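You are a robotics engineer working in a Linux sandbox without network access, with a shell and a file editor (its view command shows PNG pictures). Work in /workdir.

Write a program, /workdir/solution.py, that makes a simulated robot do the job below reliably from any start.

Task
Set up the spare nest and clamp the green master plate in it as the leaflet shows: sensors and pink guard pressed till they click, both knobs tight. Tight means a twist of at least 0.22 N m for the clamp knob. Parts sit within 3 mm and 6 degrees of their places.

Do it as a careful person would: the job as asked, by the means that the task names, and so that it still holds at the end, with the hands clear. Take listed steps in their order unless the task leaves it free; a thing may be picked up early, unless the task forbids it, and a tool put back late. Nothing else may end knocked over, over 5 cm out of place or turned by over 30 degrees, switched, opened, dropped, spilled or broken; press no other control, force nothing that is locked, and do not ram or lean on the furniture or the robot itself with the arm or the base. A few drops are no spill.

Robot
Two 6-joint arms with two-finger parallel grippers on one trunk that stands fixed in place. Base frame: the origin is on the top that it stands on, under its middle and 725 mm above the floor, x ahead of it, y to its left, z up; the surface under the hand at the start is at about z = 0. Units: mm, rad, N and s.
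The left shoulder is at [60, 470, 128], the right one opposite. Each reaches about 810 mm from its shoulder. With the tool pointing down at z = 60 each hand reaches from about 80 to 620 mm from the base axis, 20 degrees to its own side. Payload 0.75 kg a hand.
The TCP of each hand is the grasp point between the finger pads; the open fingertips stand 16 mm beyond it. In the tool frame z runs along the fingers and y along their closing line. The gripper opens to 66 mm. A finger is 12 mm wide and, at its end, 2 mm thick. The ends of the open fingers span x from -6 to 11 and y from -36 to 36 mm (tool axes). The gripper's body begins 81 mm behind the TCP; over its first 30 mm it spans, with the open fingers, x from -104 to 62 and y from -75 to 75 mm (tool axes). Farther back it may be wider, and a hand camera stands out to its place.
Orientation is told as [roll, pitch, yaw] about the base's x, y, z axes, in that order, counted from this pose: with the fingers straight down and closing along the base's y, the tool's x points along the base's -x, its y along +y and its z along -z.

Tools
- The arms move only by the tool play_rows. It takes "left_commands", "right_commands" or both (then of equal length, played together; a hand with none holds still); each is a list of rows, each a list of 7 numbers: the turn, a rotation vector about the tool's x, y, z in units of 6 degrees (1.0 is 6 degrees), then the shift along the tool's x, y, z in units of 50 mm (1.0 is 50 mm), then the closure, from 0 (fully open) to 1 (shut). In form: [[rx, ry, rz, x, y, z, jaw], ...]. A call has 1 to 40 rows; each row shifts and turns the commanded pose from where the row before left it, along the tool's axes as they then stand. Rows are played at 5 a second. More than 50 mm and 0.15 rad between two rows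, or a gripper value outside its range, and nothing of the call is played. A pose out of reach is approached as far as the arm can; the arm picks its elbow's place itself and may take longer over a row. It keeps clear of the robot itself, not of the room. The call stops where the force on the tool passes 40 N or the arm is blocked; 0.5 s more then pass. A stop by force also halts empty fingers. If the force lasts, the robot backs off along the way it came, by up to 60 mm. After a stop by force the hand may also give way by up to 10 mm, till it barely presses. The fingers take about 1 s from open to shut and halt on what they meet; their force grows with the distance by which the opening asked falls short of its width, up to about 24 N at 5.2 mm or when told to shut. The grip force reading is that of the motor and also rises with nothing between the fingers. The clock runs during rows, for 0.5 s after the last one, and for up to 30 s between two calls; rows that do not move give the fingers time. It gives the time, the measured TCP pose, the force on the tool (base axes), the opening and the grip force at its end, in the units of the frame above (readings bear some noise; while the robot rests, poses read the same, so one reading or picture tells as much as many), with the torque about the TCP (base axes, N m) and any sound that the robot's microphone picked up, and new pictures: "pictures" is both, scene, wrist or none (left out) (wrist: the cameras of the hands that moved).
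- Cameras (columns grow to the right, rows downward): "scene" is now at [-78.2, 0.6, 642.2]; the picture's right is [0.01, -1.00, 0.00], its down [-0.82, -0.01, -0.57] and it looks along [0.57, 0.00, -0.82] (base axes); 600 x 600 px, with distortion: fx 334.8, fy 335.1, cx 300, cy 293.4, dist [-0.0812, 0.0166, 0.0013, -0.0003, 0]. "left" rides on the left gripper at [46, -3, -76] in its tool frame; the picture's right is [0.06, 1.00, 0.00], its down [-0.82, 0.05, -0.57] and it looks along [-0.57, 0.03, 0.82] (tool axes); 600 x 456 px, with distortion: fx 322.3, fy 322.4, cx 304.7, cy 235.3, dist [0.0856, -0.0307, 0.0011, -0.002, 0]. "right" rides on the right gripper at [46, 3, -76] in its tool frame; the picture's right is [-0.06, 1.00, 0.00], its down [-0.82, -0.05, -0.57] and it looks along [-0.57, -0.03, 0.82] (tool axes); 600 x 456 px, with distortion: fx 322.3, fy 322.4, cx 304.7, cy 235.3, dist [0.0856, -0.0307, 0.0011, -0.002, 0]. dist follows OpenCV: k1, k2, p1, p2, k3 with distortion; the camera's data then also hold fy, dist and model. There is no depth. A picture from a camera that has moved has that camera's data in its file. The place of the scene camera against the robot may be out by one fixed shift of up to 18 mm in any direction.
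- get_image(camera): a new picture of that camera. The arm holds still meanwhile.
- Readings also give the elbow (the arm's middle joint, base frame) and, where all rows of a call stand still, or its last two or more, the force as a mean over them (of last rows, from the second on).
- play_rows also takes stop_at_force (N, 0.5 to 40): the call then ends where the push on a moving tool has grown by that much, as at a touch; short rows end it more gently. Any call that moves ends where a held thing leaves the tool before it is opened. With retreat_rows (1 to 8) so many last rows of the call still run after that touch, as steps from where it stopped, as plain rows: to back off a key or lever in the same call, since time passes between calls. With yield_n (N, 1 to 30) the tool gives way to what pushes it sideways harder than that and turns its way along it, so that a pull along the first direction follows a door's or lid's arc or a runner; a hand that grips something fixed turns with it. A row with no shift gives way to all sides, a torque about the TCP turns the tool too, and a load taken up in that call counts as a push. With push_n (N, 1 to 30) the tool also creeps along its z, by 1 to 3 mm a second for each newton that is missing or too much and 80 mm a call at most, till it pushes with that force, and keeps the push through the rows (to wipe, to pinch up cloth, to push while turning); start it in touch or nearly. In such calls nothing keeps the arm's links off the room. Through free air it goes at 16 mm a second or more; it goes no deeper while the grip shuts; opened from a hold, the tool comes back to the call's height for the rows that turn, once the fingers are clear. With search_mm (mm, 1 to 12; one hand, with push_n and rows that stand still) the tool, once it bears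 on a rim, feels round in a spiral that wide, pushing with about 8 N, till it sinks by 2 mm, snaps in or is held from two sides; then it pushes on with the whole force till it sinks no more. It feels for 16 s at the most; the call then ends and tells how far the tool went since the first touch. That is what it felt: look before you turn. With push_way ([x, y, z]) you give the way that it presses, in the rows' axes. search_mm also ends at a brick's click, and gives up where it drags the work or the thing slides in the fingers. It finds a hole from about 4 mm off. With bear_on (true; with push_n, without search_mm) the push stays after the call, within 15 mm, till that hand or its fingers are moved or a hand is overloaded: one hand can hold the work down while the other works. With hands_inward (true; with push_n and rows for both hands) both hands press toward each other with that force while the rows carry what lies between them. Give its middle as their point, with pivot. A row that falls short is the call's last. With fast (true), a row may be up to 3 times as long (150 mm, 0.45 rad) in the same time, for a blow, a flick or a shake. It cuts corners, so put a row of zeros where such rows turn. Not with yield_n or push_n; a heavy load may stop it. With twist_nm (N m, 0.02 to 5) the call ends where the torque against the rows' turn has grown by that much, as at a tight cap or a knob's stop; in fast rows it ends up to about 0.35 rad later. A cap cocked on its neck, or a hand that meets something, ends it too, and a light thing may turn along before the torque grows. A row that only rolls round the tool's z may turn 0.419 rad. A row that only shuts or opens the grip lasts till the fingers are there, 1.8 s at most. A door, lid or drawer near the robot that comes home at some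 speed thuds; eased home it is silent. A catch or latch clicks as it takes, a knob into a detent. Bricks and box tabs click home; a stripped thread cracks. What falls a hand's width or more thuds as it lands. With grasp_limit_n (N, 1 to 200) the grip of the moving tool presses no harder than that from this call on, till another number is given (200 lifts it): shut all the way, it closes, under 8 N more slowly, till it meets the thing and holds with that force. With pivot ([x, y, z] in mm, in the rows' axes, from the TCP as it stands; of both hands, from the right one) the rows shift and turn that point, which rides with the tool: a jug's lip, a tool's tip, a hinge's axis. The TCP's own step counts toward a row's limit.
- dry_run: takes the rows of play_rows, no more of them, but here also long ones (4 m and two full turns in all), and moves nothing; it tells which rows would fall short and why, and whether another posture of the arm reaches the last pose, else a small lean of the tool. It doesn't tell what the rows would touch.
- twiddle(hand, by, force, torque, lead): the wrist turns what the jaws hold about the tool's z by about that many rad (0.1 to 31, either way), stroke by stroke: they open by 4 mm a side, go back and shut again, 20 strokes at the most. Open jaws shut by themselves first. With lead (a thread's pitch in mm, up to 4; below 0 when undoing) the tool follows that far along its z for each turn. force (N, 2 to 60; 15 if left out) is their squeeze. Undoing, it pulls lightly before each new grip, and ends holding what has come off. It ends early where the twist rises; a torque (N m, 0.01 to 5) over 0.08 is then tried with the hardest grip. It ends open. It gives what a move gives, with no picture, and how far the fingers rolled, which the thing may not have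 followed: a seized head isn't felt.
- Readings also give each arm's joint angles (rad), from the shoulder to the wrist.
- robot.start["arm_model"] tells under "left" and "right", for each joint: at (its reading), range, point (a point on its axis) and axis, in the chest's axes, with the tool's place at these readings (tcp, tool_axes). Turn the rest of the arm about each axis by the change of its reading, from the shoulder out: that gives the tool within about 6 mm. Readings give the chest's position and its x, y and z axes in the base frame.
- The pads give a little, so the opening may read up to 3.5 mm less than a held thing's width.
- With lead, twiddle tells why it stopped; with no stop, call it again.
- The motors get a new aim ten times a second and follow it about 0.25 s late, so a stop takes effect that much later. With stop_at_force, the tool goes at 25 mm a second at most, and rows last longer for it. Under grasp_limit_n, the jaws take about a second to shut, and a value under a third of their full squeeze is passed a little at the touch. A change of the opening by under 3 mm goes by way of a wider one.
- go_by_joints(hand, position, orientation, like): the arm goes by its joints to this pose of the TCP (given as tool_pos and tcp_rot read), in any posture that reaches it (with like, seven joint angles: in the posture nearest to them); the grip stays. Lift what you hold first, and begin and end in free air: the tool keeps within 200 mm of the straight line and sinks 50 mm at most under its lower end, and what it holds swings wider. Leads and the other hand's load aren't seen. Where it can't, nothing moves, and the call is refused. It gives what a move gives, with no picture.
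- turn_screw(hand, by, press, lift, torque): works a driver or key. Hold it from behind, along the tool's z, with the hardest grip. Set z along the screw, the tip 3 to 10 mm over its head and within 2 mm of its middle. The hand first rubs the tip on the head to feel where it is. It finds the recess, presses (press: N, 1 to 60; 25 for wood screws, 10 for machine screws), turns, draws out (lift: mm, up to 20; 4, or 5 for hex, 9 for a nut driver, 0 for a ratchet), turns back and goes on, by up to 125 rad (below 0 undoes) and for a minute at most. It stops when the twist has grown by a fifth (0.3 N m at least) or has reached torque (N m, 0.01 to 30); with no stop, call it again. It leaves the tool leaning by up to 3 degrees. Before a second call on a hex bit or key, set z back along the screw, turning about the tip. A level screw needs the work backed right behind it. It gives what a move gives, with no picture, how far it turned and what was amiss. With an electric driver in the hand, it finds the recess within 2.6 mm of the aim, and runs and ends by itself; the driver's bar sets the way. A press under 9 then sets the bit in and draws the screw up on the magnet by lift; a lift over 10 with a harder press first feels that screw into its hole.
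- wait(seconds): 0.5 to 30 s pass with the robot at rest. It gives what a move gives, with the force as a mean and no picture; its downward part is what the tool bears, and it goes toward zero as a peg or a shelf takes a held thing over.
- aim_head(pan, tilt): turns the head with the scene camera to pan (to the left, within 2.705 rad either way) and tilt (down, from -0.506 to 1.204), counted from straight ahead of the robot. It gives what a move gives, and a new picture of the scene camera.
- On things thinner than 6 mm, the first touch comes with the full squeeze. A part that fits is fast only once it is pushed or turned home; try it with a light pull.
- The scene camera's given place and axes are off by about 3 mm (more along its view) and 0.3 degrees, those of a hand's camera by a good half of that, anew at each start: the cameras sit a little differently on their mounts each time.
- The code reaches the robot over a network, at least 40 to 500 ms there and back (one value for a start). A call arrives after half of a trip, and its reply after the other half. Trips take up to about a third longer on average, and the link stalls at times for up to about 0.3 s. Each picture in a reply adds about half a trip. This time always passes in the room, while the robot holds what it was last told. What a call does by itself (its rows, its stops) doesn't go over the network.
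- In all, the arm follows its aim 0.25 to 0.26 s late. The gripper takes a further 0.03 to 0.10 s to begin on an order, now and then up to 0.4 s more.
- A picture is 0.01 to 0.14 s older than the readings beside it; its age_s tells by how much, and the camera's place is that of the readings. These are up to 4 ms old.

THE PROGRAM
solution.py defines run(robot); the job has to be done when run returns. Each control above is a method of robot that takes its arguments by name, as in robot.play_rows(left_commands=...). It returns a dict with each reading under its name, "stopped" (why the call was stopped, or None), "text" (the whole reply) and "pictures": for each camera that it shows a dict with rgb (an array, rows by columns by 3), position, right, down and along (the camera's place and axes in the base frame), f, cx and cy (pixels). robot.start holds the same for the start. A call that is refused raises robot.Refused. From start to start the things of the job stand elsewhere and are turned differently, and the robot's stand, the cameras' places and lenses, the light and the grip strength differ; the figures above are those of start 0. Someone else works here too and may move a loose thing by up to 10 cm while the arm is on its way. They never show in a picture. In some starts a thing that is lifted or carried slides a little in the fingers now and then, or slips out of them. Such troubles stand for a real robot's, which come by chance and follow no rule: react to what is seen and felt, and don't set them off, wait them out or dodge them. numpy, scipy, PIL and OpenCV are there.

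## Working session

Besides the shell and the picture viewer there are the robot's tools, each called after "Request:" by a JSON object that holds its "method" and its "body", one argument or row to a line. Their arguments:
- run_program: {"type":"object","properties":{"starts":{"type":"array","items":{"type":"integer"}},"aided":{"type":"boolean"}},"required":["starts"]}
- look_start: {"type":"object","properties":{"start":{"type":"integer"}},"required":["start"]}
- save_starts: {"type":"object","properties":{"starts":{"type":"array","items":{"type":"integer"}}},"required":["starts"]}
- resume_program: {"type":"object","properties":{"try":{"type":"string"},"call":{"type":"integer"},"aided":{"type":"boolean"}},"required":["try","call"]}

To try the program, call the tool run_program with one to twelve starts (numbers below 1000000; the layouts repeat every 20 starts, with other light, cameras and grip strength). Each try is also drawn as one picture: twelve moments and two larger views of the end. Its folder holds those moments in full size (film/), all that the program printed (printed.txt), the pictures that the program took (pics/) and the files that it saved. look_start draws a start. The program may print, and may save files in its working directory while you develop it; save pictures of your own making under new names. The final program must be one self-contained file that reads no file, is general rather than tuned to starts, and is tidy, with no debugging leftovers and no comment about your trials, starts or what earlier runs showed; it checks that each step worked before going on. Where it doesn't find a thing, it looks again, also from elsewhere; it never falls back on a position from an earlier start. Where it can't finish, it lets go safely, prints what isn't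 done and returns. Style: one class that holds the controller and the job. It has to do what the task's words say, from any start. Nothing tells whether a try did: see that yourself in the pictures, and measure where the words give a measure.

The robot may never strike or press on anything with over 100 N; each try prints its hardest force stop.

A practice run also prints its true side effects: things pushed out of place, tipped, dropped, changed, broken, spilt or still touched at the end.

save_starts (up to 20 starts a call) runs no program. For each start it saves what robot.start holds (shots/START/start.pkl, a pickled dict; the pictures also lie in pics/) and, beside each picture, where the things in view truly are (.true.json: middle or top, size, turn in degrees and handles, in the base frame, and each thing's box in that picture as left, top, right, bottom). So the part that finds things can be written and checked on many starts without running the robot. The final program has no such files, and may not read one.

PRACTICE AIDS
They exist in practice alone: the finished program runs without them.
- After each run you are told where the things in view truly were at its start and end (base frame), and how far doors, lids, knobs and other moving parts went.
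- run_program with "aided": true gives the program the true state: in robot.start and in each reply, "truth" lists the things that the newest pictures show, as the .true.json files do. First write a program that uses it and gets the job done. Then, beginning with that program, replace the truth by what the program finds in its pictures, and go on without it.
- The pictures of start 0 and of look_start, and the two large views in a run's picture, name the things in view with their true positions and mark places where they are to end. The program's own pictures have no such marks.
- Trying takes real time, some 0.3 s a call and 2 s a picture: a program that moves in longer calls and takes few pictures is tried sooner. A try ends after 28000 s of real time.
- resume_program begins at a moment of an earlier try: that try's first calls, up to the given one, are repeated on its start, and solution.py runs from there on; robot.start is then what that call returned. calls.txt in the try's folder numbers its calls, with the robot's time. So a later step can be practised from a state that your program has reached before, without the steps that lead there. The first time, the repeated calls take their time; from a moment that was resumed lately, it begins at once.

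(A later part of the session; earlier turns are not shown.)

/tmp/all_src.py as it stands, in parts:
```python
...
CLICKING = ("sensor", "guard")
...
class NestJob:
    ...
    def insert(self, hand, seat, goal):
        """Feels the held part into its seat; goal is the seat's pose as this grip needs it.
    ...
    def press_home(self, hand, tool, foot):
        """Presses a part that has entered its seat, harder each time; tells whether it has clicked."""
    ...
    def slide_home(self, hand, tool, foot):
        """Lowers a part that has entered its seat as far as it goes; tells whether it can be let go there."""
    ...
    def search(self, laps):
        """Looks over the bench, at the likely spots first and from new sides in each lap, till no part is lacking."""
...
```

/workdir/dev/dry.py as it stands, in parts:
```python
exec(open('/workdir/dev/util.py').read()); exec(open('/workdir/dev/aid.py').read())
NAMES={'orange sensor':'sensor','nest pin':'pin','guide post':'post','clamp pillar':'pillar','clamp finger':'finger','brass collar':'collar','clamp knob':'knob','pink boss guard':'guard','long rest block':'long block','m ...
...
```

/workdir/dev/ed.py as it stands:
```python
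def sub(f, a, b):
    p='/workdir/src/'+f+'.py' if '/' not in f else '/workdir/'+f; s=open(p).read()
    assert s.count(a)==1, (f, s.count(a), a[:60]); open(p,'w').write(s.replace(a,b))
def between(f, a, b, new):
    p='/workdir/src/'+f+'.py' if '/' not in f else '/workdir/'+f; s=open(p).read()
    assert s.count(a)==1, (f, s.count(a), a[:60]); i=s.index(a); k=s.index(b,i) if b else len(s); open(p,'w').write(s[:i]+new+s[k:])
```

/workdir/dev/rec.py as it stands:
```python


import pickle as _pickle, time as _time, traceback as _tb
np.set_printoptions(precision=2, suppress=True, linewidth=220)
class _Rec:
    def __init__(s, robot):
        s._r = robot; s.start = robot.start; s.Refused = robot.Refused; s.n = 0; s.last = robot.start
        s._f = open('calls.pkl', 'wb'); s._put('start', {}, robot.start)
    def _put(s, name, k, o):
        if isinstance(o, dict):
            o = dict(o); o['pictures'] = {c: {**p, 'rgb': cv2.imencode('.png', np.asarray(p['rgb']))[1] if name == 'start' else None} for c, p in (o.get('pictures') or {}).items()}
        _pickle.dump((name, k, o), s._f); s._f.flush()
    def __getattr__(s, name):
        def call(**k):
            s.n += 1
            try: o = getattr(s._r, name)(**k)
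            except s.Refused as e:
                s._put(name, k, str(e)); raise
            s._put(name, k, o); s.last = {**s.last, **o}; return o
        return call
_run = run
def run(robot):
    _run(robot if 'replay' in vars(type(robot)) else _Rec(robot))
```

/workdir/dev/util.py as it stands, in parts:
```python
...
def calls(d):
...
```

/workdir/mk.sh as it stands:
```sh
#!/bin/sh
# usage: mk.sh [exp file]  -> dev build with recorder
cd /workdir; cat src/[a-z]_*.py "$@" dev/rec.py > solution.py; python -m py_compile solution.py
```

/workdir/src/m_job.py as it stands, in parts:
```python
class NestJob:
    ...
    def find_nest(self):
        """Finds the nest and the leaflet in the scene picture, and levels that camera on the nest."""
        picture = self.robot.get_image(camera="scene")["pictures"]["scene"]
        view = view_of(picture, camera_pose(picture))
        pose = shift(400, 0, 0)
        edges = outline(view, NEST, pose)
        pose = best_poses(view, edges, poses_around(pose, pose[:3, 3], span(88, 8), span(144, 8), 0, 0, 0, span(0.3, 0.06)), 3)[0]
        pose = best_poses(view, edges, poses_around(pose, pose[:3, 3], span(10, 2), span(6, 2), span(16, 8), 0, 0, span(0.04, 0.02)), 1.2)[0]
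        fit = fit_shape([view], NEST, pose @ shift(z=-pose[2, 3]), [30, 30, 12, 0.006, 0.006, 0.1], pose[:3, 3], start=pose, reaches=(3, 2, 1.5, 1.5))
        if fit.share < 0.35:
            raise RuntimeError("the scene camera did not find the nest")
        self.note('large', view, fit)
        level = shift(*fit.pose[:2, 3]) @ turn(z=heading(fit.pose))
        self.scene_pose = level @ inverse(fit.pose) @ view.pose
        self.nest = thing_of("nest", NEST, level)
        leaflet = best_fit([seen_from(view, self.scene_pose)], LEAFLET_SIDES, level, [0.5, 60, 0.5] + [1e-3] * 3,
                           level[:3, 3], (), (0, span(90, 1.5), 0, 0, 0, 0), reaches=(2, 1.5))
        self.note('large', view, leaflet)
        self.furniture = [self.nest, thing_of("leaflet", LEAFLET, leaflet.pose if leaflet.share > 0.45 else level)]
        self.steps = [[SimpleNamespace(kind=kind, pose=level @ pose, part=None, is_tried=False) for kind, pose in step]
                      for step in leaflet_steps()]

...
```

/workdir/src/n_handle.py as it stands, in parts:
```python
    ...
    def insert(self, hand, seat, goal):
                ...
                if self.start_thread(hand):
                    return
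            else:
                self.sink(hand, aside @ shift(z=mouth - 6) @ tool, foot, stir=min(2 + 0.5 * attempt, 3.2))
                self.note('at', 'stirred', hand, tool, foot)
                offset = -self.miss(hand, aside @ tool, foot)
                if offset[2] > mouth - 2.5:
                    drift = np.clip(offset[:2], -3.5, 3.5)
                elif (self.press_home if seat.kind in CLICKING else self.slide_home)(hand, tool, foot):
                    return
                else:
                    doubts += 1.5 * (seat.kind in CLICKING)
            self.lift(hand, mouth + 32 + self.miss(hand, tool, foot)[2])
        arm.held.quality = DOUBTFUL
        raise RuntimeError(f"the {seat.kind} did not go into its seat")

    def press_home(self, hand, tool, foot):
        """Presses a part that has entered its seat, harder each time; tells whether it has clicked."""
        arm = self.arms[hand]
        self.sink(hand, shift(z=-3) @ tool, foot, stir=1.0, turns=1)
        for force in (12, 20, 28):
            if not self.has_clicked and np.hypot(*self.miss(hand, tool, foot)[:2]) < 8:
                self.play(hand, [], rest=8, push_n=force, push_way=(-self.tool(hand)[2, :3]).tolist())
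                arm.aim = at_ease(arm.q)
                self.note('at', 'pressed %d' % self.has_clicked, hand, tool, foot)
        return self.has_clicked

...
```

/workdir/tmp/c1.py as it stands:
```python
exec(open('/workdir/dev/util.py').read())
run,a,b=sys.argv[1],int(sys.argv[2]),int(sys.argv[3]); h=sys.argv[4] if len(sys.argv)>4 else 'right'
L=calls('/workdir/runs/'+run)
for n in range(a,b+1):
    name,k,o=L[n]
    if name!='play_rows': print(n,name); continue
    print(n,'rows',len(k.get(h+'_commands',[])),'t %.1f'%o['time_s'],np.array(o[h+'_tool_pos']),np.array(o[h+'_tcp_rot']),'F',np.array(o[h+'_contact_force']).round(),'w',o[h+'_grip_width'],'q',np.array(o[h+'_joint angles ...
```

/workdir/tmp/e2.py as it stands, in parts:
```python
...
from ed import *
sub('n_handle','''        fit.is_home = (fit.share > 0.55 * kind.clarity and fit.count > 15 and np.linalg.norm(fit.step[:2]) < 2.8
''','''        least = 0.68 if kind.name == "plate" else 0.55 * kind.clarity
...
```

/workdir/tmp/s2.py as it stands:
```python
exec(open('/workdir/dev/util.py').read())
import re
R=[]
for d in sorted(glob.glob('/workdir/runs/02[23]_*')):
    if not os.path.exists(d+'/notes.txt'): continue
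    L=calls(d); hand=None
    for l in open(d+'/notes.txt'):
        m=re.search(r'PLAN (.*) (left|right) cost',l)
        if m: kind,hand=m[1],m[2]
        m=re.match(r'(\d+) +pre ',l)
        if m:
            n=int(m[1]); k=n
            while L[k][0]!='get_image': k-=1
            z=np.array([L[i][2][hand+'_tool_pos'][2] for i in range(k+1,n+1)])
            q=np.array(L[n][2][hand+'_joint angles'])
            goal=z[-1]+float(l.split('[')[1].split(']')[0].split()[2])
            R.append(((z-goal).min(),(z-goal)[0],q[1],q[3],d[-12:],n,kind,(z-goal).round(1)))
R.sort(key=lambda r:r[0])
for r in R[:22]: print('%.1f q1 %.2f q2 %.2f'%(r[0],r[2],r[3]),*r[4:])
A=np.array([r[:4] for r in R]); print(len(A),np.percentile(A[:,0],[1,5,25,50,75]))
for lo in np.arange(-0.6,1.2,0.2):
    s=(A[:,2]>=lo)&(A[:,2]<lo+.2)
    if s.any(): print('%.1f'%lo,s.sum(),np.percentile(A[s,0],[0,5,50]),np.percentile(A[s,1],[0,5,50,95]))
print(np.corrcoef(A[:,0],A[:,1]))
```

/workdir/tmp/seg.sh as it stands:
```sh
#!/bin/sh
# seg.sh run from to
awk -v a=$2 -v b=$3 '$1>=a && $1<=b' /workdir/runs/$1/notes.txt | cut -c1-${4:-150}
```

```bash
cd /workdir && export OMP_NUM_THREADS=1; ./mk.sh dev/aid.py; timeout 200 python dev/dry.py 5 9 2>&1 | tail -8 | cut -c1-200
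```

```text
The nest is set up and the plate is clamped.
5 calls 349 rows 3163 cpu 29 moves 24
The nest is set up and the plate is clamped.
9 calls 373 rows 3387 cpu 23 moves 26
```

```bash
cd /workdir && cat > tmp/s5.py <<'E'
import glob,re
for kind in ('guard','sensor'):
  R=[]
  for f in sorted(glob.glob('/workdir/runs/0[12][0-9]*/notes.txt')):
    if int(f.split('/')[-2][:3])<18: continue
    on=False
    for l in open(f):
        if ' PLAN ' in l: on='PLAN '+kind in l; lean=re.search(r'lean \S+ (\S+)',l)[1]
        if not on: continue
        m=re.search(r'stirred \[(.*?)\]',l)
        if m: R.append([float(m[1].split()[2]),'',lean])
        if 'HEARD snap' in l and R: R[-1][1]+='S'
        if 'pressed 0' in l: R[-1][1]+='p'
  print(kind,' '.join('%.1f%s'%(a,b or '-') for a,b,c in sorted(R)))
E
python tmp/s5.py; grep -n '"guard"' src/b_shapes.py
```

```text
guard -3.4- -3.1- -2.4- -1.9S -1.7S -1.6S -1.0S -0.9S -0.8S -0.8S -0.8S -0.4SS -0.0ppp 0.1S 0.1S 0.1ppp 0.2S 0.2ppp 0.3ppp 0.5S 0.6S 0.6SS 0.7S 0.8- 0.9S 1.1S 1.4S 1.6S 1.6S 2.0S 2.5SS 2.9ppp 3.1ppp 3.2ppp 3.3S 3.4S 3.5ppp 3.5S 3.6ppp 3.6S 3.8S 3.9S 4.0S 4.0ppp 4.0ppp 4.4ppp 4.5ppp 5.2ppp 5.3ppp 6.8- 7.4- 8.1S 8.4- 8.7- 8.9- 9.1- 9.3- 10.1- 10.3- 11.2- 11.7- 11.8- 15.6-
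sensor -0.2- 0.2S 0.6S 0.6S 0.7ppp 0.7S 0.7ppp 0.7S 0.8ppp 0.8S 0.9S 1.1S 1.1- 1.2ppp 1.3ppp 1.4S 1.4S 1.4ppp 1.6S 1.7S 1.7S 1.7S 1.8SS 1.8S 1.9ppp 2.1S 2.1S 2.1S 2.2S 2.2S 2.2S 2.3S 2.3ppp 2.4S 2.4S 2.5S 2.5S 2.5- 2.6S 2.7S 2.7S 2.8SS 2.9S 2.9S 2.9S 2.9S 2.9S 3.0S 3.1S 3.2S 3.2S 3.2ppp 3.2S 3.3- 3.3S 3.4S 3.4S 3.4S 3.4S 3.5S 3.5S 3.6S 3.7S 3.7ppp 3.8S 3.9S 4.0ppp 4.0- 4.0S 4.1S 4.1S 4.1S 4.1ppp 4.1S 4.2ppS 4.2S 4.3S 4.3S 4.3S 4.4S 4.4ppp 4.4S 4.5S 4.5S 4.5SS 4.5S 4.6S 4.6S 4.6S 4.6S 4.7S 4.7S 4.8S 4.8S 4.8S 4.8SS 4.8S 5.0S 5.0S 5.0S 5.0ppp 5.0S 5.1S 5.2S 5.2S 5.2S 5.3SS 5.3S 5.3S 5.4S 5.5S 5.7- 6.0S 6.1S 6.3S 6.6S 6.6S 6.9S 6.9S 7.1S 7.3S 7.4S 9.8- 10.8- 11.0- 11.1- 11.5- 11.6- 11.8- 15.2S 15.4- 15.7-
180:    "guard": joined(turned([(12.7, 0), (12.7, 17.7), (10.7, 21.6)], "pink"), shape_of(marks=[ring(0, 0, 0, 5, BRIGHTER, -UP)])),
```

```bash
cd /workdir && export OMP_NUM_THREADS=1; cat > tmp/e3.py <<'E'
import sys; sys.path.insert(0,'/workdir/dev')
from ed import *
sub('n_handle','''                elif (self.press_home if seat.kind in CLICKING else self.slide_home)(hand, tool, foot):
''','''                elif self.press_home(hand, seat, tool, foot) if seat.kind in CLICKING else self.slide_home(hand, tool, foot):
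''')
sub('n_handle','''    def press_home(self, hand, tool, foot):
        """Presses a part that has entered its seat, harder each time; tells whether it has clicked."""
        arm = self.arms[hand]
''','''    def press_home(self, hand, seat, tool, foot):
        """Presses a part that has entered its seat, harder at each try of that seat; tells whether it has clicked."""
        arm = self.arms[hand]
        seat.pressings += 1
''')
sub('n_handle','for force in (12, 20, 28):','for force in (12, 20, 28)[:seat.pressings]:')
sub('m_job','part=None, is_tried=False)','part=None, is_tried=False, pressings=0)')
E
python tmp/e3.py; ./mk.sh dev/aid.py; timeout 200 python dev/dry.py 9 2>&1 | tail -3 | cut -c1-200; cp -r src tmp/src_024; python final.py tmp/final_024.py
```

```text
The nest is set up and the plate is clamped.
9 calls 373 rows 3387 cpu 22 moves 26
2044 lines, longest 157
```

Request:
{"method": "run_program", "body": {
  "starts": [171,172,173,174,175,176,177,178,185,189]
}}

```text
start 171: the program ran to its end; ended at 1380 s after 690 calls; force stops 0; side effects: none; picture: runs/024_start171/film.png
truly, at the start (base frame, mm): nest pin middle [283.0, -229.0, 29.0], turned -86.0 degrees; nest pin middle [341.0, -308.0, 29.0], turned 57.0 degrees; nest pin middle [330.0, -205.0, 29.0], turned -30.0 degrees; guide post middle [533.0, -311.0, 41.0], turned -90.0 degrees; guide post middle [533.0, -369.0, 41.0], turned -90.0 degrees; long rest block middle [444.0, -463.0, 25.0], turned -170.0 degrees; medium rest block middle [207.0, -333.0, 25.0], turned 139.0 degrees; short rest block middle [208.0, -251.0, 25.0], turned -22.0 degrees; clamp pillar middle [340.0, -458.0, 22.0], turned -20.0 degrees; clamp finger middle [675.0, -302.0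, 5.0], turned 67.0 degrees; brass collar middle [616.0, -382.0, 5.0], turned -24.0 degrees; clamp pillar middle [233.0, -163.0, 22.0], turned 27.0 degrees; clamp finger middle [401.0, -187.0, 5.0], turned -119.0 degrees; brass collar middle [150.0, -241.0, 5.0], turned -162.0 degrees; green master plate middle [366.0, 380.0, 48.0], turned -90.0 degrees; orange sensor middle [407.0, -315.0, 23.0], turned 72.0 degrees
truly, at the end (base frame, mm): nest pin middle [284.0, 71.0, 34.0], turned -69.0 degrees; nest pin middle [284.0, -46.0, 34.0], turned -14.0 degrees; guide post middle [528.0, 10.0, 41.0], turned -59.0 degrees; guide post middle [528.0, 100.0, 41.0], turned -31.0 degrees; clamp pillar middle [409.0, 194.0, 38.0], turned 89.0 degrees; clamp finger middle [410.0, 183.0, 64.0], turned 90.0 degrees; clamp pillar middle [410.0, -94.0, 38.0], turned 90.0 degrees; clamp finger middle [411.0, -83.0, 64.0], turned -90.0 degrees; green master plate middle [358.0, 49.0, 62.0], turned -90.0 degrees; clamp knob middle [410.0, -82.0, 92.0], turned 62.0 degrees; clamp knob middle [410.0, 182.0, 92.0], turned -103.0 degrees; pink boss guard middle [405.0, 49.0, 69.0], turned 16.0 degrees
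Setback: the finger no longer lies as it did
The nest is set up and the plate is clamped.

start 172: the program ran to its end; ended at 1656 s after 704 calls; force stops 0; side effects: none; picture: runs/024_start172/film.png
truly, at the start (base frame, mm): nest pin middle [339.0, -451.0, 29.0], turned -73.0 degrees; nest pin middle [238.0, -135.0, 29.0], turned -166.0 degrees; nest pin middle [338.0, -271.0, 29.0], turned -123.0 degrees; guide post middle [533.0, -311.0, 41.0], turned -90.0 degrees; guide post middle [533.0, -369.0, 41.0], turned -90.0 degrees; long rest block middle [398.0, -355.0, 25.0], turned -104.0 degrees; medium rest block middle [436.0, -483.0, 25.0], turned -176.0 degrees; short rest block middle [651.0, -345.0, 25.0], turned 121.0 degrees; clamp pillar middle [372.0, -179.0, 22.0], turned 85.0 degrees; clamp finger middle [165.0, -196.0, 5.0], turned 102.0 degrees; brass collar middle [352.0, -318.0, 5.0], turned -98.0 degrees; clamp pillar middle [254.0, -310.0, 22.0], turned 116.0 degrees; clamp finger middle [55.0, -286.0, 5.0], turned 94.0 degrees; brass collar middle [264.0, -240.0, 5.0], turned -128.0 degrees; green master plate middle [366.0, 380.0, 48.0], turned -90.0 degrees; orange sensor middle [244.0, -64.0, 23.0], turned 49.0 degrees
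truly, at the end (base frame, mm): nest pin middle [284.0, -46.0, 34.0], turned -159.0 degrees; nest pin middle [284.0, 72.0, 34.0], turned -64.0 degrees; guide post middle [527.0, 11.0, 41.0], turned -59.0 degrees; guide post middle [527.0, 100.0, 41.0], turned -28.0 degrees; clamp pillar middle [409.0, -94.0, 38.0], turned 90.0 degrees; clamp finger middle [411.0, -83.0, 64.0], turned -90.0 degrees; brass collar middle [410.0, 182.0, 74.0], turned -38.0 degrees; clamp pillar middle [410.0, 194.0, 38.0], turned 91.0 degrees; clamp finger middle [409.0, 183.0, 64.0], turned 90.0 degrees; brass collar middle [410.0, -82.0, 74.0], turned -68.0 degrees; green master plate middle [358.0, 50.0, 62.0], turned -90.0 degrees; clamp knob middle [410.0, -82.0, 92.0], turned 73.0 degrees; clamp knob middle [410.0, 182.0, 92.0], turned 90.0 degrees; pink boss guard middle [406.0, 49.0, 69.0], turned -118.0 degrees
Setback: the sensor did not go into its seat
Setback: the finger no longer lies as it did
The nest is set up and the plate is clamped.

start 173: the program ran to its end; ended at 1693 s after 787 calls; force stops 0; side effects: none; picture: runs/024_start173/film.png
truly, at the start (base frame, mm): nest pin middle [492.0, 112.0, 34.0], turned -29.0 degrees; nest pin middle [521.0, -131.0, 21.0], turned 6.0 degrees; nest pin middle [206.0, -93.0, 29.0], turned -39.0 degrees; guide post middle [533.0, -311.0, 41.0], turned -90.0 degrees; guide post middle [533.0, -369.0, 41.0], turned -90.0 degrees; long rest block middle [103.0, -337.0, 25.0], turned 84.0 degrees; medium rest block middle [132.0, -2.0, 25.0], turned 104.0 degrees; short rest block middle [86.0, -241.0, 25.0], turned 38.0 degrees; clamp pillar middle [172.0, 112.0, 22.0], turned 172.0 degrees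; clamp finger middle [354.0, -265.0, 5.0], turned 122.0 degrees; brass collar middle [202.0, -400.0, 5.0], turned 165.0 degrees; clamp pillar middle [164.0, -264.0, 22.0], turned 44.0 degrees; clamp finger middle [254.0, -295.0, 5.0], turned 175.0 degrees; brass collar middle [541.0, -445.0, 5.0], turned 79.0 degrees; green master plate middle [366.0, 380.0, 48.0], turned -90.0 degrees; orange sensor middle [700.0, -209.0, 23.0], turned -126.0 degrees
truly, at the end (base frame, mm): nest pin middle [284.0, 71.0, 34.0], turned 56.0 degrees; nest pin middle [284.0, -46.0, 34.0], turned 136.0 degrees; guide post middle [528.0, 10.0, 41.0], turned -44.0 degrees; guide post middle [528.0, 100.0, 41.0], turned -14.0 degrees; clamp pillar middle [409.0, 194.0, 38.0], turned 90.0 degrees; clamp finger middle [411.0, 183.0, 64.0], turned 90.0 degrees; brass collar middle [410.0, -82.0, 74.0], turned -106.0 degrees; clamp pillar middle [409.0, -94.0, 38.0], turned 90.0 degrees; clamp finger middle [410.0, -83.0, 64.0], turned -90.0 degrees; brass collar middle [411.0, 182.0, 74.0], turned 165.0 degrees; green master plate middle [355.0, 49.0, 62.0], turned -90.0 degrees; clamp knob middle [410.0, -82.0, 92.0], turned -130.0 degrees; clamp knob middle [410.0, 182.0, 92.0], turned 71.0 degrees; pink boss guard middle [403.0, 49.0, 69.0], turned -121.0 degrees
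Setback: the medium block did not go into its seat
Setback: the long block did not go into its seat
The nest is set up and the plate is clamped.

start 174: the program ran to its end; ended at 1199 s after 556 calls; force stops 0; side effects: none; picture: runs/024_start174/film.png
truly, at the start (base frame, mm): nest pin middle [430.0, -459.0, 29.0], turned -23.0 degrees; nest pin middle [61.0, -204.0, 29.0], turned -139.0 degrees; nest pin middle [389.0, -182.0, 29.0], turned 75.0 degrees; guide post middle [533.0, -311.0, 41.0], turned -90.0 degrees; guide post middle [533.0, -369.0, 41.0], turned -90.0 degrees; long rest block middle [116.0, -83.0, 25.0], turned 21.0 degrees; medium rest block middle [571.0, -475.0, 25.0], turned 75.0 degrees; short rest block middle [136.0, -250.0, 25.0], turned -12.0 degrees; clamp pillar middle [186.0, 137.0, 22.0], turned 17.0 degrees; clamp finger middle [500.0, -484.0, 5.0], turned -85.0 degrees; brass collar middle [341.0, -322.0, 5.0], turned -70.0 degrees; clamp pillar middle [327.0, -210.0, 22.0], turned 17.0 degrees; clamp finger middle [254.0, -452.0, 5.0], turned -116.0 degrees; brass collar middle [212.0, -179.0, 5.0], turned -11.0 degrees; green master plate middle [366.0, 380.0, 48.0], turned -90.0 degrees; orange sensor middle [635.0, -256.0, 23.0], turned 47.0 degrees
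truly, at the end (base frame, mm): nest pin middle [284.0, -45.0, 34.0], turned 33.0 degrees; nest pin middle [284.0, 72.0, 34.0], turned -159.0 degrees; guide post middle [528.0, 11.0, 41.0], turned -60.0 degrees; guide post middle [528.0, 100.0, 41.0], turned -30.0 degrees; medium rest block middle [407.0, 118.0, 29.0], turned 90.0 degrees; clamp pillar middle [409.0, 195.0, 38.0], turned -89.0 degrees; clamp finger middle [411.0, 184.0, 64.0], turned 90.0 degrees; brass collar middle [410.0, -81.0, 74.0], turned -42.0 degrees; clamp pillar middle [410.0, -95.0, 38.0], turned 90.0 degrees; clamp finger middle [410.0, -83.0, 64.0], turned -90.0 degrees; green master plate middle [358.0, 51.0, 62.0], turned -90.0 degrees; clamp knob middle [410.0, 182.0, 92.0], turned 143.0 degrees; clamp knob middle [410.0, -82.0, 92.0], turned 51.0 degrees; pink boss guard middle [406.0, 51.0, 69.0], turned 101.0 degrees
Setback: the guard no longer lies as it did
The nest is set up and the plate is clamped.

start 175: the program ran to its end; ended at 1439 s after 636 calls; force stops 0; side effects: none; picture: runs/024_start175/film.png
truly, at the start (base frame, mm): nest pin middle [210.0, 51.0, 10.0], turned -133.0 degrees; nest pin middle [629.0, -444.0, 29.0], turned 178.0 degrees; nest pin middle [652.0, -398.0, 29.0], turned -96.0 degrees; guide post middle [533.0, -311.0, 41.0], turned -90.0 degrees; guide post middle [533.0, -369.0, 41.0], turned -90.0 degrees; long rest block middle [303.0, -256.0, 25.0], turned -2.0 degrees; medium rest block middle [210.0, -353.0, 25.0], turned -163.0 degrees; short rest block middle [404.0, -208.0, 25.0], turned -77.0 degrees; clamp pillar middle [182.0, -244.0, 22.0], turned 91.0 degrees; clamp finger middle [602.0, -251.0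, 5.0], turned -160.0 degrees; brass collar middle [283.0, -375.0, 5.0], turned -10.0 degrees; clamp pillar middle [37.0, -273.0, 22.0], turned -93.0 degrees; clamp finger middle [148.0, 55.0, 5.0], turned 95.0 degrees; brass collar middle [119.0, -362.0, 5.0], turned 63.0 degrees; green master plate middle [366.0, 380.0, 48.0], turned -90.0 degrees; orange sensor middle [331.0, -499.0, 23.0], turned -152.0 degrees
truly, at the end (base frame, mm): nest pin middle [284.0, -46.0, 34.0], turned -177.0 degrees; nest pin middle [284.0, 71.0, 34.0], turned -110.0 degrees; guide post middle [528.0, 10.0, 41.0], turned -59.0 degrees; guide post middle [528.0, 100.0, 41.0], turned -15.0 degrees; clamp pillar middle [410.0, -94.0, 38.0], turned 91.0 degrees; clamp finger middle [411.0, 183.0, 64.0], turned 91.0 degrees; brass collar middle [410.0, 181.0, 74.0], turned 63.0 degrees; clamp pillar middle [409.0, 195.0, 38.0], turned -90.0 degrees; clamp finger middle [411.0, -83.0, 64.0], turned -90.0 degrees; brass collar middle [411.0, -82.0, 74.0], turned 139.0 degrees; green master plate middle [356.0, 50.0, 62.0], turned -90.0 degrees; clamp knob middle [410.0, -82.0, 92.0], turned -173.0 degrees; clamp knob middle [410.0, 182.0, 92.0], turned 99.0 degrees; pink boss guard middle [404.0, 49.0, 69.0], turned -137.0 degrees
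The nest is set up and the plate is clamped.

start 176: the program ran to its end; ended at 1293 s after 624 calls; force stops 0; side effects: none; picture: runs/024_start176/film.png
truly, at the start (base frame, mm): nest pin middle [224.0, 44.0, 29.0], turned 10.0 degrees; nest pin middle [639.0, -244.0, 29.0], turned 128.0 degrees; nest pin middle [416.0, -470.0, 29.0], turned 39.0 degrees; guide post middle [533.0, -311.0, 41.0], turned -90.0 degrees; guide post middle [533.0, -369.0, 41.0], turned -90.0 degrees; long rest block middle [138.0, -69.0, 25.0], turned 149.0 degrees; medium rest block middle [358.0, -361.0, 25.0], turned 3.0 degrees; short rest block middle [345.0, -455.0, 25.0], turned 60.0 degrees; clamp pillar middle [649.0, -347.0, 22.0], turned 104.0 degrees; clamp finger middle [263.0, -359.0, 5.0], turned -112.0 degrees; brass collar middle [623.0, -195.0, 5.0], turned -164.0 degrees; clamp pillar middle [284.0, -166.0, 22.0], turned -2.0 degrees; clamp finger middle [352.0, -211.0, 5.0], turned 7.0 degrees; brass collar middle [150.0, -161.0, 5.0], turned -100.0 degrees; green master plate middle [366.0, 380.0, 48.0], turned -90.0 degrees; orange sensor middle [352.0, -303.0, 23.0], turned 126.0 degrees
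truly, at the end (base frame, mm): nest pin middle [495.0, -45.0, 34.0], turned -6.0 degrees; nest pin middle [284.0, -46.0, 34.0], turned -38.0 degrees; nest pin middle [284.0, 71.0, 34.0], turned 97.0 degrees; guide post middle [528.0, 11.0, 41.0], turned -57.0 degrees; guide post middle [528.0, 100.0, 41.0], turned -48.0 degrees; clamp pillar middle [410.0, -94.0, 38.0], turned 89.0 degrees; clamp finger middle [411.0, -83.0, 64.0], turned -91.0 degrees; brass collar middle [411.0, -82.0, 74.0], turned 89.0 degrees; clamp pillar middle [409.0, 194.0, 38.0], turned 91.0 degrees; clamp finger middle [410.0, 183.0, 64.0], turned 91.0 degrees; brass collar middle [410.0, 181.0, 74.0], turned -57.0 degrees; green master plate middle [357.0, 50.0, 62.0], turned -90.0 degrees; orange sensor middle [435.0, 5.0, 28.0], turned -110.0 degrees; clamp knob middle [410.0, 182.0, 92.0], turned -2.0 degrees; clamp knob middle [410.0, -82.0, 92.0], turned -82.0 degrees; pink boss guard middle [405.0, 49.0, 69.0], turned 31.0 degrees
Setback: the medium block no longer lies as it did
The nest is set up and the plate is clamped.

start 177: the program ran to its end; ended at 1325 s after 643 calls; force stops 1, the hardest at 51 N; side effects: none; picture: runs/024_start177/film.png
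truly, at the start (base frame, mm): nest pin middle [602.0, -332.0, 10.0], turned 130.0 degrees; nest pin middle [236.0, -196.0, 29.0], turned -73.0 degrees; nest pin middle [388.0, -265.0, 29.0], turned -64.0 degrees; guide post middle [533.0, -311.0, 41.0], turned -90.0 degrees; guide post middle [533.0, -369.0, 41.0], turned -90.0 degrees; long rest block middle [587.0, -432.0, 25.0], turned 89.0 degrees; medium rest block middle [224.0, 2.0, 25.0], turned -138.0 degrees; short rest block middle [86.0, -276.0, 25.0], turned 15.0 degrees; clamp pillar middle [640.0, -236.0, 22.0], turned 0.0 degrees; clamp finger middle [370.0, -321.0, 5.0], turned 14.0 degrees; brass collar middle [197.0, -249.0, 5.0], turned -172.0 degrees; clamp pillar middle [319.0, -485.0, 22.0], turned -19.0 degrees; clamp finger middle [125.0, -45.0, 5.0], turned -153.0 degrees; brass collar middle [252.0, -362.0, 5.0], turned 61.0 degrees; green master plate middle [366.0, 380.0, 48.0], turned -90.0 degrees; orange sensor middle [302.0, -427.0, 23.0], turned 131.0 degrees
truly, at the end (base frame, mm): nest pin middle [284.0, -46.0, 34.0], turned 15.0 degrees; nest pin middle [284.0, 71.0, 34.0], turned -55.0 degrees; nest pin middle [495.0, -46.0, 34.0], turned -37.0 degrees; guide post middle [528.0, 10.0, 41.0], turned -58.0 degrees; guide post middle [527.0, 100.0, 41.0], turned -27.0 degrees; medium rest block middle [407.0, 118.0, 29.0], turned -90.0 degrees; clamp pillar middle [410.0, -94.0, 38.0], turned 90.0 degrees; clamp finger middle [410.0, -83.0, 64.0], turned -90.0 degrees; brass collar middle [410.0, -83.0, 74.0], turned -173.0 degrees; clamp pillar middle [410.0, 194.0, 38.0], turned -90.0 degrees; clamp finger middle [411.0, 183.0, 64.0], turned 90.0 degrees; brass collar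 middle [410.0, 182.0, 74.0], turned 120.0 degrees; green master plate middle [357.0, 49.0, 62.0], turned -90.0 degrees; orange sensor middle [435.0, 5.0, 28.0], turned 175.0 degrees; clamp knob middle [410.0, 182.0, 92.0], turned 155.0 degrees; clamp knob middle [410.0, -82.0, 92.0], turned 5.0 degrees
Setback: the guard no longer lies as it did
The nest is set up and the plate is clamped.

start 178: the program ran to its end; ended at 1707 s after 723 calls; force stops 0; side effects: none; picture: runs/024_start178/film.png
truly, at the start (base frame, mm): nest pin middle [649.0, -278.0, 29.0], turned -100.0 degrees; nest pin middle [333.0, -480.0, 29.0], turned 21.0 degrees; nest pin middle [638.0, -428.0, 29.0], turned -31.0 degrees; guide post middle [533.0, -311.0, 41.0], turned -90.0 degrees; guide post middle [533.0, -369.0, 41.0], turned -90.0 degrees; long rest block middle [198.0, -180.0, 25.0], turned 49.0 degrees; medium rest block middle [218.0, -294.0, 25.0], turned -145.0 degrees; short rest block middle [417.0, -322.0, 25.0], turned 51.0 degrees; clamp pillar middle [153.0, 24.0, 22.0], turned 2.0 degrees; clamp finger middle [334.0, -319.0, 5.0], turned 5.0 degrees; brass collar middle [195.0, -419.0, 5.0], turned -76.0 degrees; clamp pillar middle [199.0, 105.0, 22.0], turned -53.0 degrees; clamp finger middle [496.0, -469.0, 5.0], turned 69.0 degrees; brass collar middle [102.0, -333.0, 5.0], turned -138.0 degrees; green master plate middle [366.0, 380.0, 48.0], turned -90.0 degrees; orange sensor middle [424.0, -460.0, 23.0], turned -21.0 degrees
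truly, at the end (base frame, mm): nest pin middle [284.0, -46.0, 34.0], turned 22.0 degrees; nest pin middle [284.0, 71.0, 34.0], turned -35.0 degrees; guide post middle [528.0, 100.0, 41.0], turned -15.0 degrees; guide post middle [528.0, 10.0, 41.0], turned -59.0 degrees; clamp pillar middle [410.0, -94.0, 38.0], turned 90.0 degrees; clamp finger middle [411.0, -83.0, 64.0], turned -91.0 degrees; clamp pillar middle [409.0, 195.0, 38.0], turned -90.0 degrees; clamp finger middle [411.0, 183.0, 64.0], turned 91.0 degrees; brass collar middle [410.0, -82.0, 74.0], turned -79.0 degrees; green master plate middle [357.0, 49.0, 62.0], turned -90.0 degrees; clamp knob middle [410.0, -82.0, 92.0], turned 139.0 degrees; clamp knob middle [410.0, 182.0, 92.0], turned -88.0 degrees; pink boss guard middle [404.0, 48.0, 69.0], turned -125.0 degrees
Setback: the fingers closed to 0 mm on the pin
Setback: the pin no longer lies as it did
Setback: the pin did not go into its seat
Setback: the finger no longer lies as it did
Setback: the left arm was stopped: stopped in row 12 (left hand): the held thing left the tool; the commanded pose is now the measured one
The nest is set up and the plate is clamped.

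start 185: the program ran to its end; ended at 1376 s after 629 calls; force stops 0; side effects: none; picture: runs/024_start185/film.png
truly, at the start (base frame, mm): nest pin middle [296.0, -204.0, 29.0], turned 116.0 degrees; nest pin middle [639.0, -292.0, 29.0], turned 36.0 degrees; nest pin middle [314.0, -381.0, 29.0], turned -16.0 degrees; guide post middle [533.0, -311.0, 41.0], turned -90.0 degrees; guide post middle [533.0, -369.0, 41.0], turned -90.0 degrees; long rest block middle [356.0, -264.0, 25.0], turned 22.0 degrees; medium rest block middle [636.0, -200.0, 25.0], turned -162.0 degrees; short rest block middle [222.0, -185.0, 25.0], turned -103.0 degrees; clamp pillar middle [195.0, -91.0, 22.0], turned -47.0 degrees; clamp finger middle [408.0, -468.0, 5.0], turned -45.0 degrees; brass collar middle [417.0, -325.0, 5.0], turned 171.0 degrees; clamp pillar middle [192.0, 113.0, 22.0], turned -84.0 degrees; clamp finger middle [175.0, 13.0, 5.0], turned 69.0 degrees; brass collar middle [246.0, -280.0, 5.0], turned -60.0 degrees; green master plate middle [366.0, 380.0, 48.0], turned -90.0 degrees; orange sensor middle [692.0, -316.0, 23.0], turned -24.0 degrees
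truly, at the end (base frame, mm): nest pin middle [495.0, -46.0, 34.0], turned 124.0 degrees; nest pin middle [284.0, -45.0, 34.0], turned -85.0 degrees; nest pin middle [284.0, 72.0, 34.0], turned 37.0 degrees; guide post middle [528.0, 10.0, 41.0], turned -60.0 degrees; guide post middle [528.0, 100.0, 41.0], turned -29.0 degrees; medium rest block middle [407.0, 118.0, 29.0], turned -90.0 degrees; clamp pillar middle [409.0, -94.0, 38.0], turned -90.0 degrees; clamp finger middle [411.0, -83.0, 64.0], turned -90.0 degrees; brass collar middle [410.0, -83.0, 74.0], turned -161.0 degrees; clamp pillar middle [409.0, 194.0, 38.0], turned -89.0 degrees; clamp finger middle [410.0, 183.0, 64.0], turned 91.0 degrees; brass collar middle [410.0, 182.0, 74.0], turned -15.0 degrees; green master plate middle [357.0, 51.0, 62.0], turned -90.0 degrees; orange sensor middle [435.0, 5.0, 28.0], turned 81.0 degrees; orange sensor middle [350.0, 15.0, 28.0], turned -162.0 degrees; clamp knob middle [410.0, 182.0, 92.0], turned 124.0 degrees
The nest is set up and the plate is clamped.

start 189: the program ran to its end; ended at 1352 s after 678 calls; force stops 0; side effects: none; picture: runs/024_start189/film.png
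truly, at the start (base frame, mm): nest pin middle [660.0, -169.0, 29.0], turned -157.0 degrees; nest pin middle [348.0, -271.0, 29.0], turned 170.0 degrees; nest pin middle [659.0, -328.0, 29.0], turned 47.0 degrees; guide post middle [533.0, -311.0, 41.0], turned -90.0 degrees; guide post middle [533.0, -369.0, 41.0], turned -90.0 degrees; long rest block middle [109.0, 66.0, 25.0], turned 85.0 degrees; medium rest block middle [154.0, -116.0, 25.0], turned 153.0 degrees; short rest block middle [393.0, -446.0, 25.0], turned -91.0 degrees; clamp pillar middle [55.0, -177.0, 22.0], turned 76.0 degrees; clamp finger middle [216.0, -469.0, 5.0], turned 176.0 degrees; brass collar middle [266.0, -194.0, 5.0], turned -155.0 degrees; clamp pillar middle [271.0, -412.0, 22.0], turned -173.0 degrees; clamp finger middle [342.0, -183.0, 5.0], turned -142.0 degrees; brass collar middle [513.0, -434.0, 5.0], turned 9.0 degrees; green master plate middle [366.0, 380.0, 48.0], turned -90.0 degrees; orange sensor middle [332.0, -393.0, 23.0], turned 149.0 degrees
truly, at the end (base frame, mm): nest pin middle [284.0, -45.0, 34.0], turned 97.0 degrees; nest pin middle [495.0, -46.0, 34.0], turned -158.0 degrees; nest pin middle [284.0, 72.0, 34.0], turned 61.0 degrees; guide post middle [528.0, 11.0, 41.0], turned -58.0 degrees; guide post middle [528.0, 100.0, 41.0], turned -30.0 degrees; medium rest block middle [407.0, 118.0, 29.0], turned -90.0 degrees; clamp pillar middle [410.0, 194.0, 38.0], turned 89.0 degrees; clamp finger middle [409.0, -83.0, 64.0], turned -89.0 degrees; brass collar middle [409.0, -82.0, 74.0], turned -156.0 degrees; clamp pillar middle [409.0, -94.0, 38.0], turned -90.0 degrees; clamp finger middle [410.0, 183.0, 64.0], turned 90.0 degrees; brass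 collar middle [409.0, 182.0, 74.0], turned 103.0 degrees; green master plate middle [357.0, 50.0, 62.0], turned -90.0 degrees; orange sensor middle [435.0, 5.0, 28.0], turned 174.0 degrees; clamp knob middle [410.0, -82.0, 92.0], turned 2.0 degrees; clamp knob middle [410.0, 182.0, 92.0], turned -56.0 degrees
Setback: the left arm was stopped: stopped in row 13 (left hand): the held thing left the tool; the commanded pose is now the measured one
Setback: the fingers closed to 30 mm on the guard
Setback: the guard did not go into its seat
Setback: the guard no longer lies as it did
The nest is set up and the plate is clamped.
```

```bash
cd /workdir; export OMP_NUM_THREADS=1; ls runs/024_start177 runs/024_start177/film | grep -v dbg_ | tr '\n' ' '; cat > tmp/s6.py <<'E'
exec(open('/workdir/dev/util.py').read())
for d in sorted(glob.glob('/workdir/runs/024_*')):
    L=calls(d)
    for n,(name,k,o) in enumerate(L):
        if n and isinstance(o,dict) and (o.get('stopped') and 'torque' not in o['stopped'] or o.get('heard') and 'snap' not in str(o['heard'])): print(d[-3:],n,(o['stopped'] or '')[:90],o.get('heard'))
E
python tmp/s6.py; sed -i 's/02\[23\]_/024_/' tmp/s2.py; python tmp/s2.py | sed -n '1,8p;23,32p' | cut -c1-150; echo; grep -B14 "closed to 0" runs/024_start178/notes.txt | tail -8| cut -c1-150
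```

```text
runs/024_start177: calls.pkl calls.txt film film.png looks.pkl notes.txt pics printed.txt solution.py states.pkl  runs/024_start177/film: 00_0s.png 01_36s.png 02_86s.png 03_133s.png 04_206s.png 05_291s.png 06_469s.png 07_651s.png 08_781s.png 09_918s.png 10_1135s.png 11_1325s.png 177 103 stopped in row 2 (left hand): the force on the tool passed its limit at 51 N (the readings None
178 536 stopped in row 12 (left hand): the held thing left the tool; the commanded pose is now the None
178 718  pop
189 361 stopped in row 13 (left hand): the held thing left the tool; the commanded pose is now the None
-9.8 q1 1.15 q2 0.49 024_start185 134 long block [-9.8 17.6 23.5  7.6  1.2]
-8.5 q1 0.84 q2 0.94 024_start174 58 sensor [ 6.9 -8.5 -3.4  2.6 -4.5]
-8.4 q1 0.93 q2 0.74 024_start185 63 sensor [11.1 -8.4  2.7 -3.6  4.2]
-7.8 q1 0.89 q2 1.15 024_start173 123 sensor [10.  -7.8 -1. ]
-7.2 q1 0.82 q2 0.92 024_start172 134 sensor [11.7  9.9  8.1 -7.2 -2.3  2.  -0.6]
-6.3 q1 0.88 q2 0.83 024_start189 252 post [12.2  2.1  8.6 -6.3  6.1 -0.9 -2.8]
-5.6 q1 0.98 q2 0.66 024_start178 244 pin [-1.8  7.1 -5.6  1. ]
-5.4 q1 0.75 q2 1.07 024_start172 648 knob [11.7  9.4  8.4 -5.4 -0.1]
279 [-7.89 -4.06 -2.22 -1.2  -0.36]
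-0.4 19 [-1.96 -1.78 -0.85] [10.91 11.6  13.64 15.3 ]
-0.2 39 [-1.85 -1.71 -0.85] [10.25 10.97 12.92 14.73]
0.0 45 [-2.89 -2.31 -1.02] [ 9.37 10.42 12.34 14.45]
0.2 59 [-3.98 -3.4  -1.8 ] [ 8.41  9.72 11.92 13.75]
0.4 27 [-4.97 -3.66 -0.46] [ 8.49  8.88 11.74 13.36]
0.6 41 [-5.36 -3.81 -1.46] [ 4.97  7.57 11.12 16.03]
0.8 47 [-8.46 -7.59 -2.08] [-1.83  6.16 11.68 20.61]
1.0 2 [-9.82 -9.52 -6.8 ] [-9.82 -8.98 -1.45  6.08]
[[1.  0.3]

235      pushed [-0.19  0.19 -1.63] [ 0.24  0.11 -0.45]
238     nest nest share 0.96 n 79 step [ 0.2  -1.51 -2.  ] [-0.21 -0.08  0.11]
238     sits pin share 0.65 n 98 step [-0.15 -0.22 -0.55] [-0.32 -0.11  0.  ]
238 PLAN pin right cost 1.4 lean 15 15 w 15 [ 667. -273.    0.] [300. -42.   5.] seat True t 564 cpu 39
240     measure pin share 0.79 n 124 step [-1.1  -0.88  0.28] [ 0.09 -0.24 -4.81]
240     obs [ 690. -277.  177.] seeds 3 NEW post[ 548. -307.    5.] q0.88 t0 GONE post[ 548. -307.    5.] q0.85 t0
244     pre [-0.05 -1.41 -0.97] [-0.46  0.06 -0.14]
245 SETBACK the fingers closed to 0 mm on the pin [ 663.32 -271.2    38.84] 
```

View /workdir/runs/024_start185/film.png

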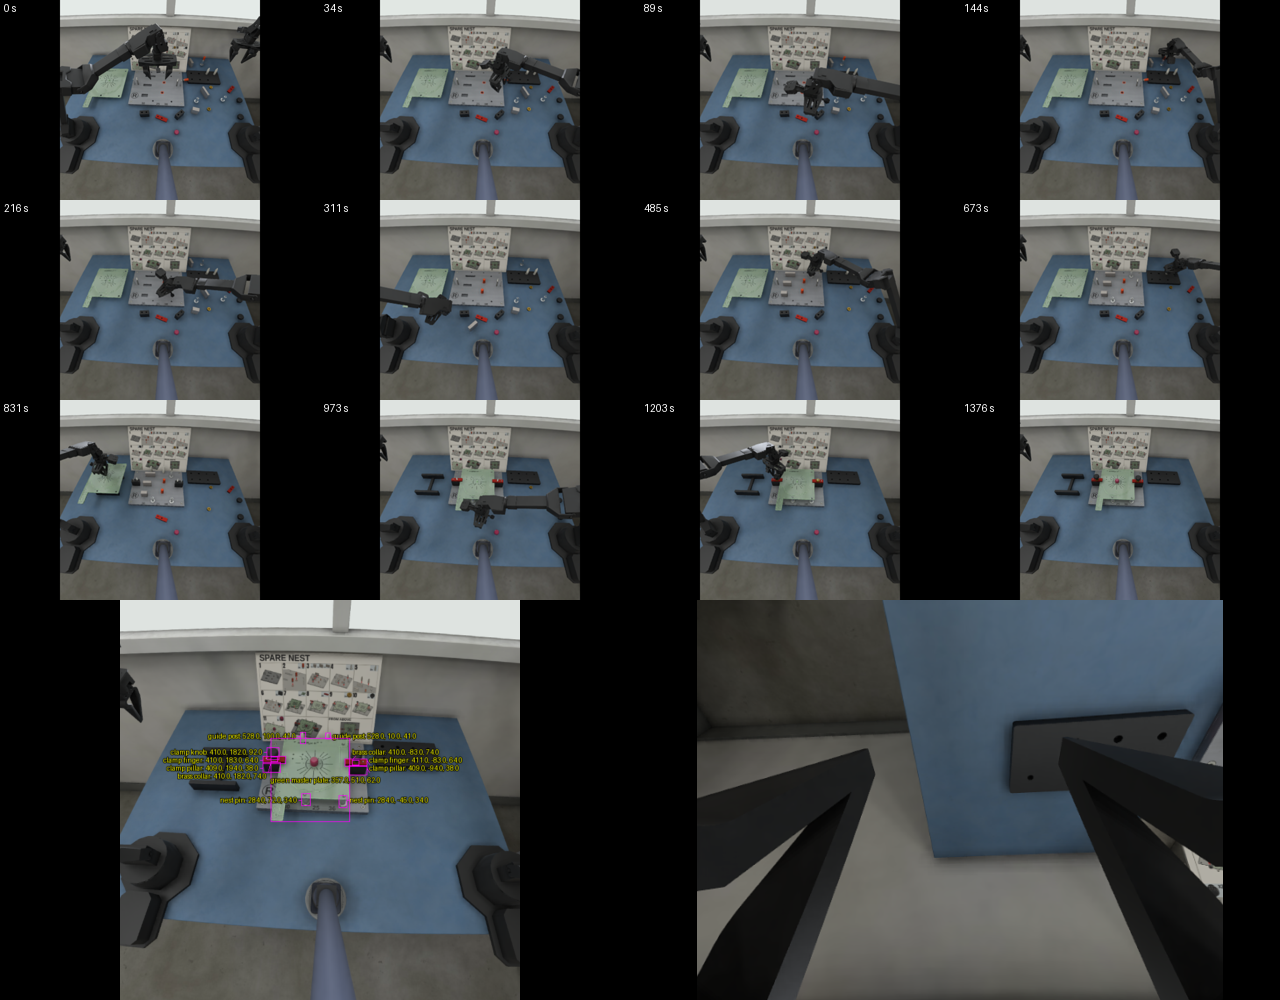

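```bash
cd /workdir && export OMP_NUM_THREADS=1; sh tmp/seg.sh 024_start178 700 730 140; python tmp/c1.py 024_start178 714 721 $(grep "PLAN guard" runs/024_start178/notes.txt | tail -1 | awk '{print $4}') | cut -c1-200; echo; grep -h HEARD runs/0*/notes.txt | awk '{$1="";print}' | sort | uniq -c; grep -B3 -A4 "HEARD.*pop" runs/0*/notes.txt | grep -v 024_start178 | cut -c1-130 | head -70; sh tmp/seg.sh 024_start177 95 108 130
```

```text
702     nest nest share 0.64 n 27 step [2.77 0.8  2.52] [ 0.2  -0.21 -0.2 ]
702     sits knob share 0.66 n 70 step [-0.07  0.33  0.88] [ 0.17 -0.29 -0.  ]
702 PLAN guard right cost 1.5 lean 20 20 w 25.5 [ 258. -364.   -0.] [420.  54.  61.] seat True t 1658 cpu 78
704     rack 0.67 64 [4.27 3.06] [ 530. -272.]
704     measure guard share 0.77 n 48 step [-0.08 -0.51 -0.04] [-0.   -0.02  0.01]
704     obs [ 200. -401.  125.] seeds 0
706     pre [-0.31 -0.09 -1.11] [-0.33  0.28  0.62]
709     held guard share 0.79 n 34 step [-0.15  0.01 -0.92] [-0.    2.59  0.  ]
711     held guard share 0.81 n 35 step [ 0.18  0.05 -0.37] [0.   0.05 0.  ]
711     nest plate share 0.84 n 141 step [ 1.96 -1.02 -0.54] [ 0.02  0.08 -0.17]
715      above [-0.   -1.51 10.4 ] [ 0.34 -0.32 -0.24]
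716      stirred [0.32 1.1  3.39] [ 0.4  -0.07  0.15]
717 HEARD snap
718 HEARD pop
720     nest plate share 0.92 n 159 step [ 0.97 -1.32 -0.72] [-0.03  0.04 -0.01]
720     sits guard share 0.68 n 42 step [-0.92 -0.81 -0.12] [-0.95  1.13 -0.  ]
723 END []
714 rows 5 t 1683.4 [407.7  46.   92. ] [-0.03 -0.4   1.11] F [ 7. 10. -2.] w 24.9 q [ 0.97  0.74  0.    0.95  0.04  1.06 -0.15]   []
715 rows 3 t 1684.9 [407.3  43.5  85.6] [-0.02 -0.39  1.1 ] F [1. 0. 1.] w 24.9 q [ 0.97  0.74  0.    0.95  0.04  1.06 -0.14]   []
716 rows 25 t 1690.8 [407.7  46.1  78.6] [-0.02 -0.39  1.1 ] F [-2. -1.  2.] w 24.9 q [ 0.96  0.76  0.    0.95  0.04  1.05 -0.15]   []
717 rows 12 t 1694.1 [407.2  44.5  71.7] [-0.01 -0.37  1.09] F [-4. -8.  2.] w 24.9 q [ 0.97  0.77  0.    0.95  0.04  1.06 -0.13]  snap []
718 rows 5 t 1696.0 [405.1  45.1  71.9] [-0.01 -0.37  1.09] F [2. 4. 0.] w 37.4 q [ 0.97  0.77  0.    0.95  0.04  1.06 -0.14]  pop []
719 rows 6 t 1698.1 [405.6  44.7 128.6] [-0.01 -0.37  1.09] F [-1. -1. -7.] w 37.4 q [ 0.97  0.75  0.    0.79  0.04  1.23 -0.13]   []
720 get_image
721 rows 1 t 1700.5 [406.3  44.7 130.3] [-0.01 -0.37  1.09] F [-2. -2. -5.] w 66.0 q [ 0.97  0.75  0.    0.79  0.04  1.23 -0.13]   []

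      1  HEARD pop
    172  HEARD snap
      4  HEARD thud
      1  HEARD thud, thud
95     pre [ 0.98 -0.1   1.11] [-0.15 -0.17  0.08]
98     held sensor share 0.45 n 41 step [ 1.08 -0.27 -0.2 ] [-0.1   1.44 -0.15]
100     held sensor share 0.49 n 46 step [ 0.41 -0.01 -0.13] [-0.03 -0.32 -0.05]
104 PLAN sensor left cost 6.6 lean 50 40 w 18 [171. 299.   9.] [346.   2.   5.] seat True t 206 cpu 25
106     measure sensor share 0.81 n 64 step [ 0.3  -0.11  0.12] [-0.    0.    0.67]
106     obs [105. 190.  81.] seeds 0
```

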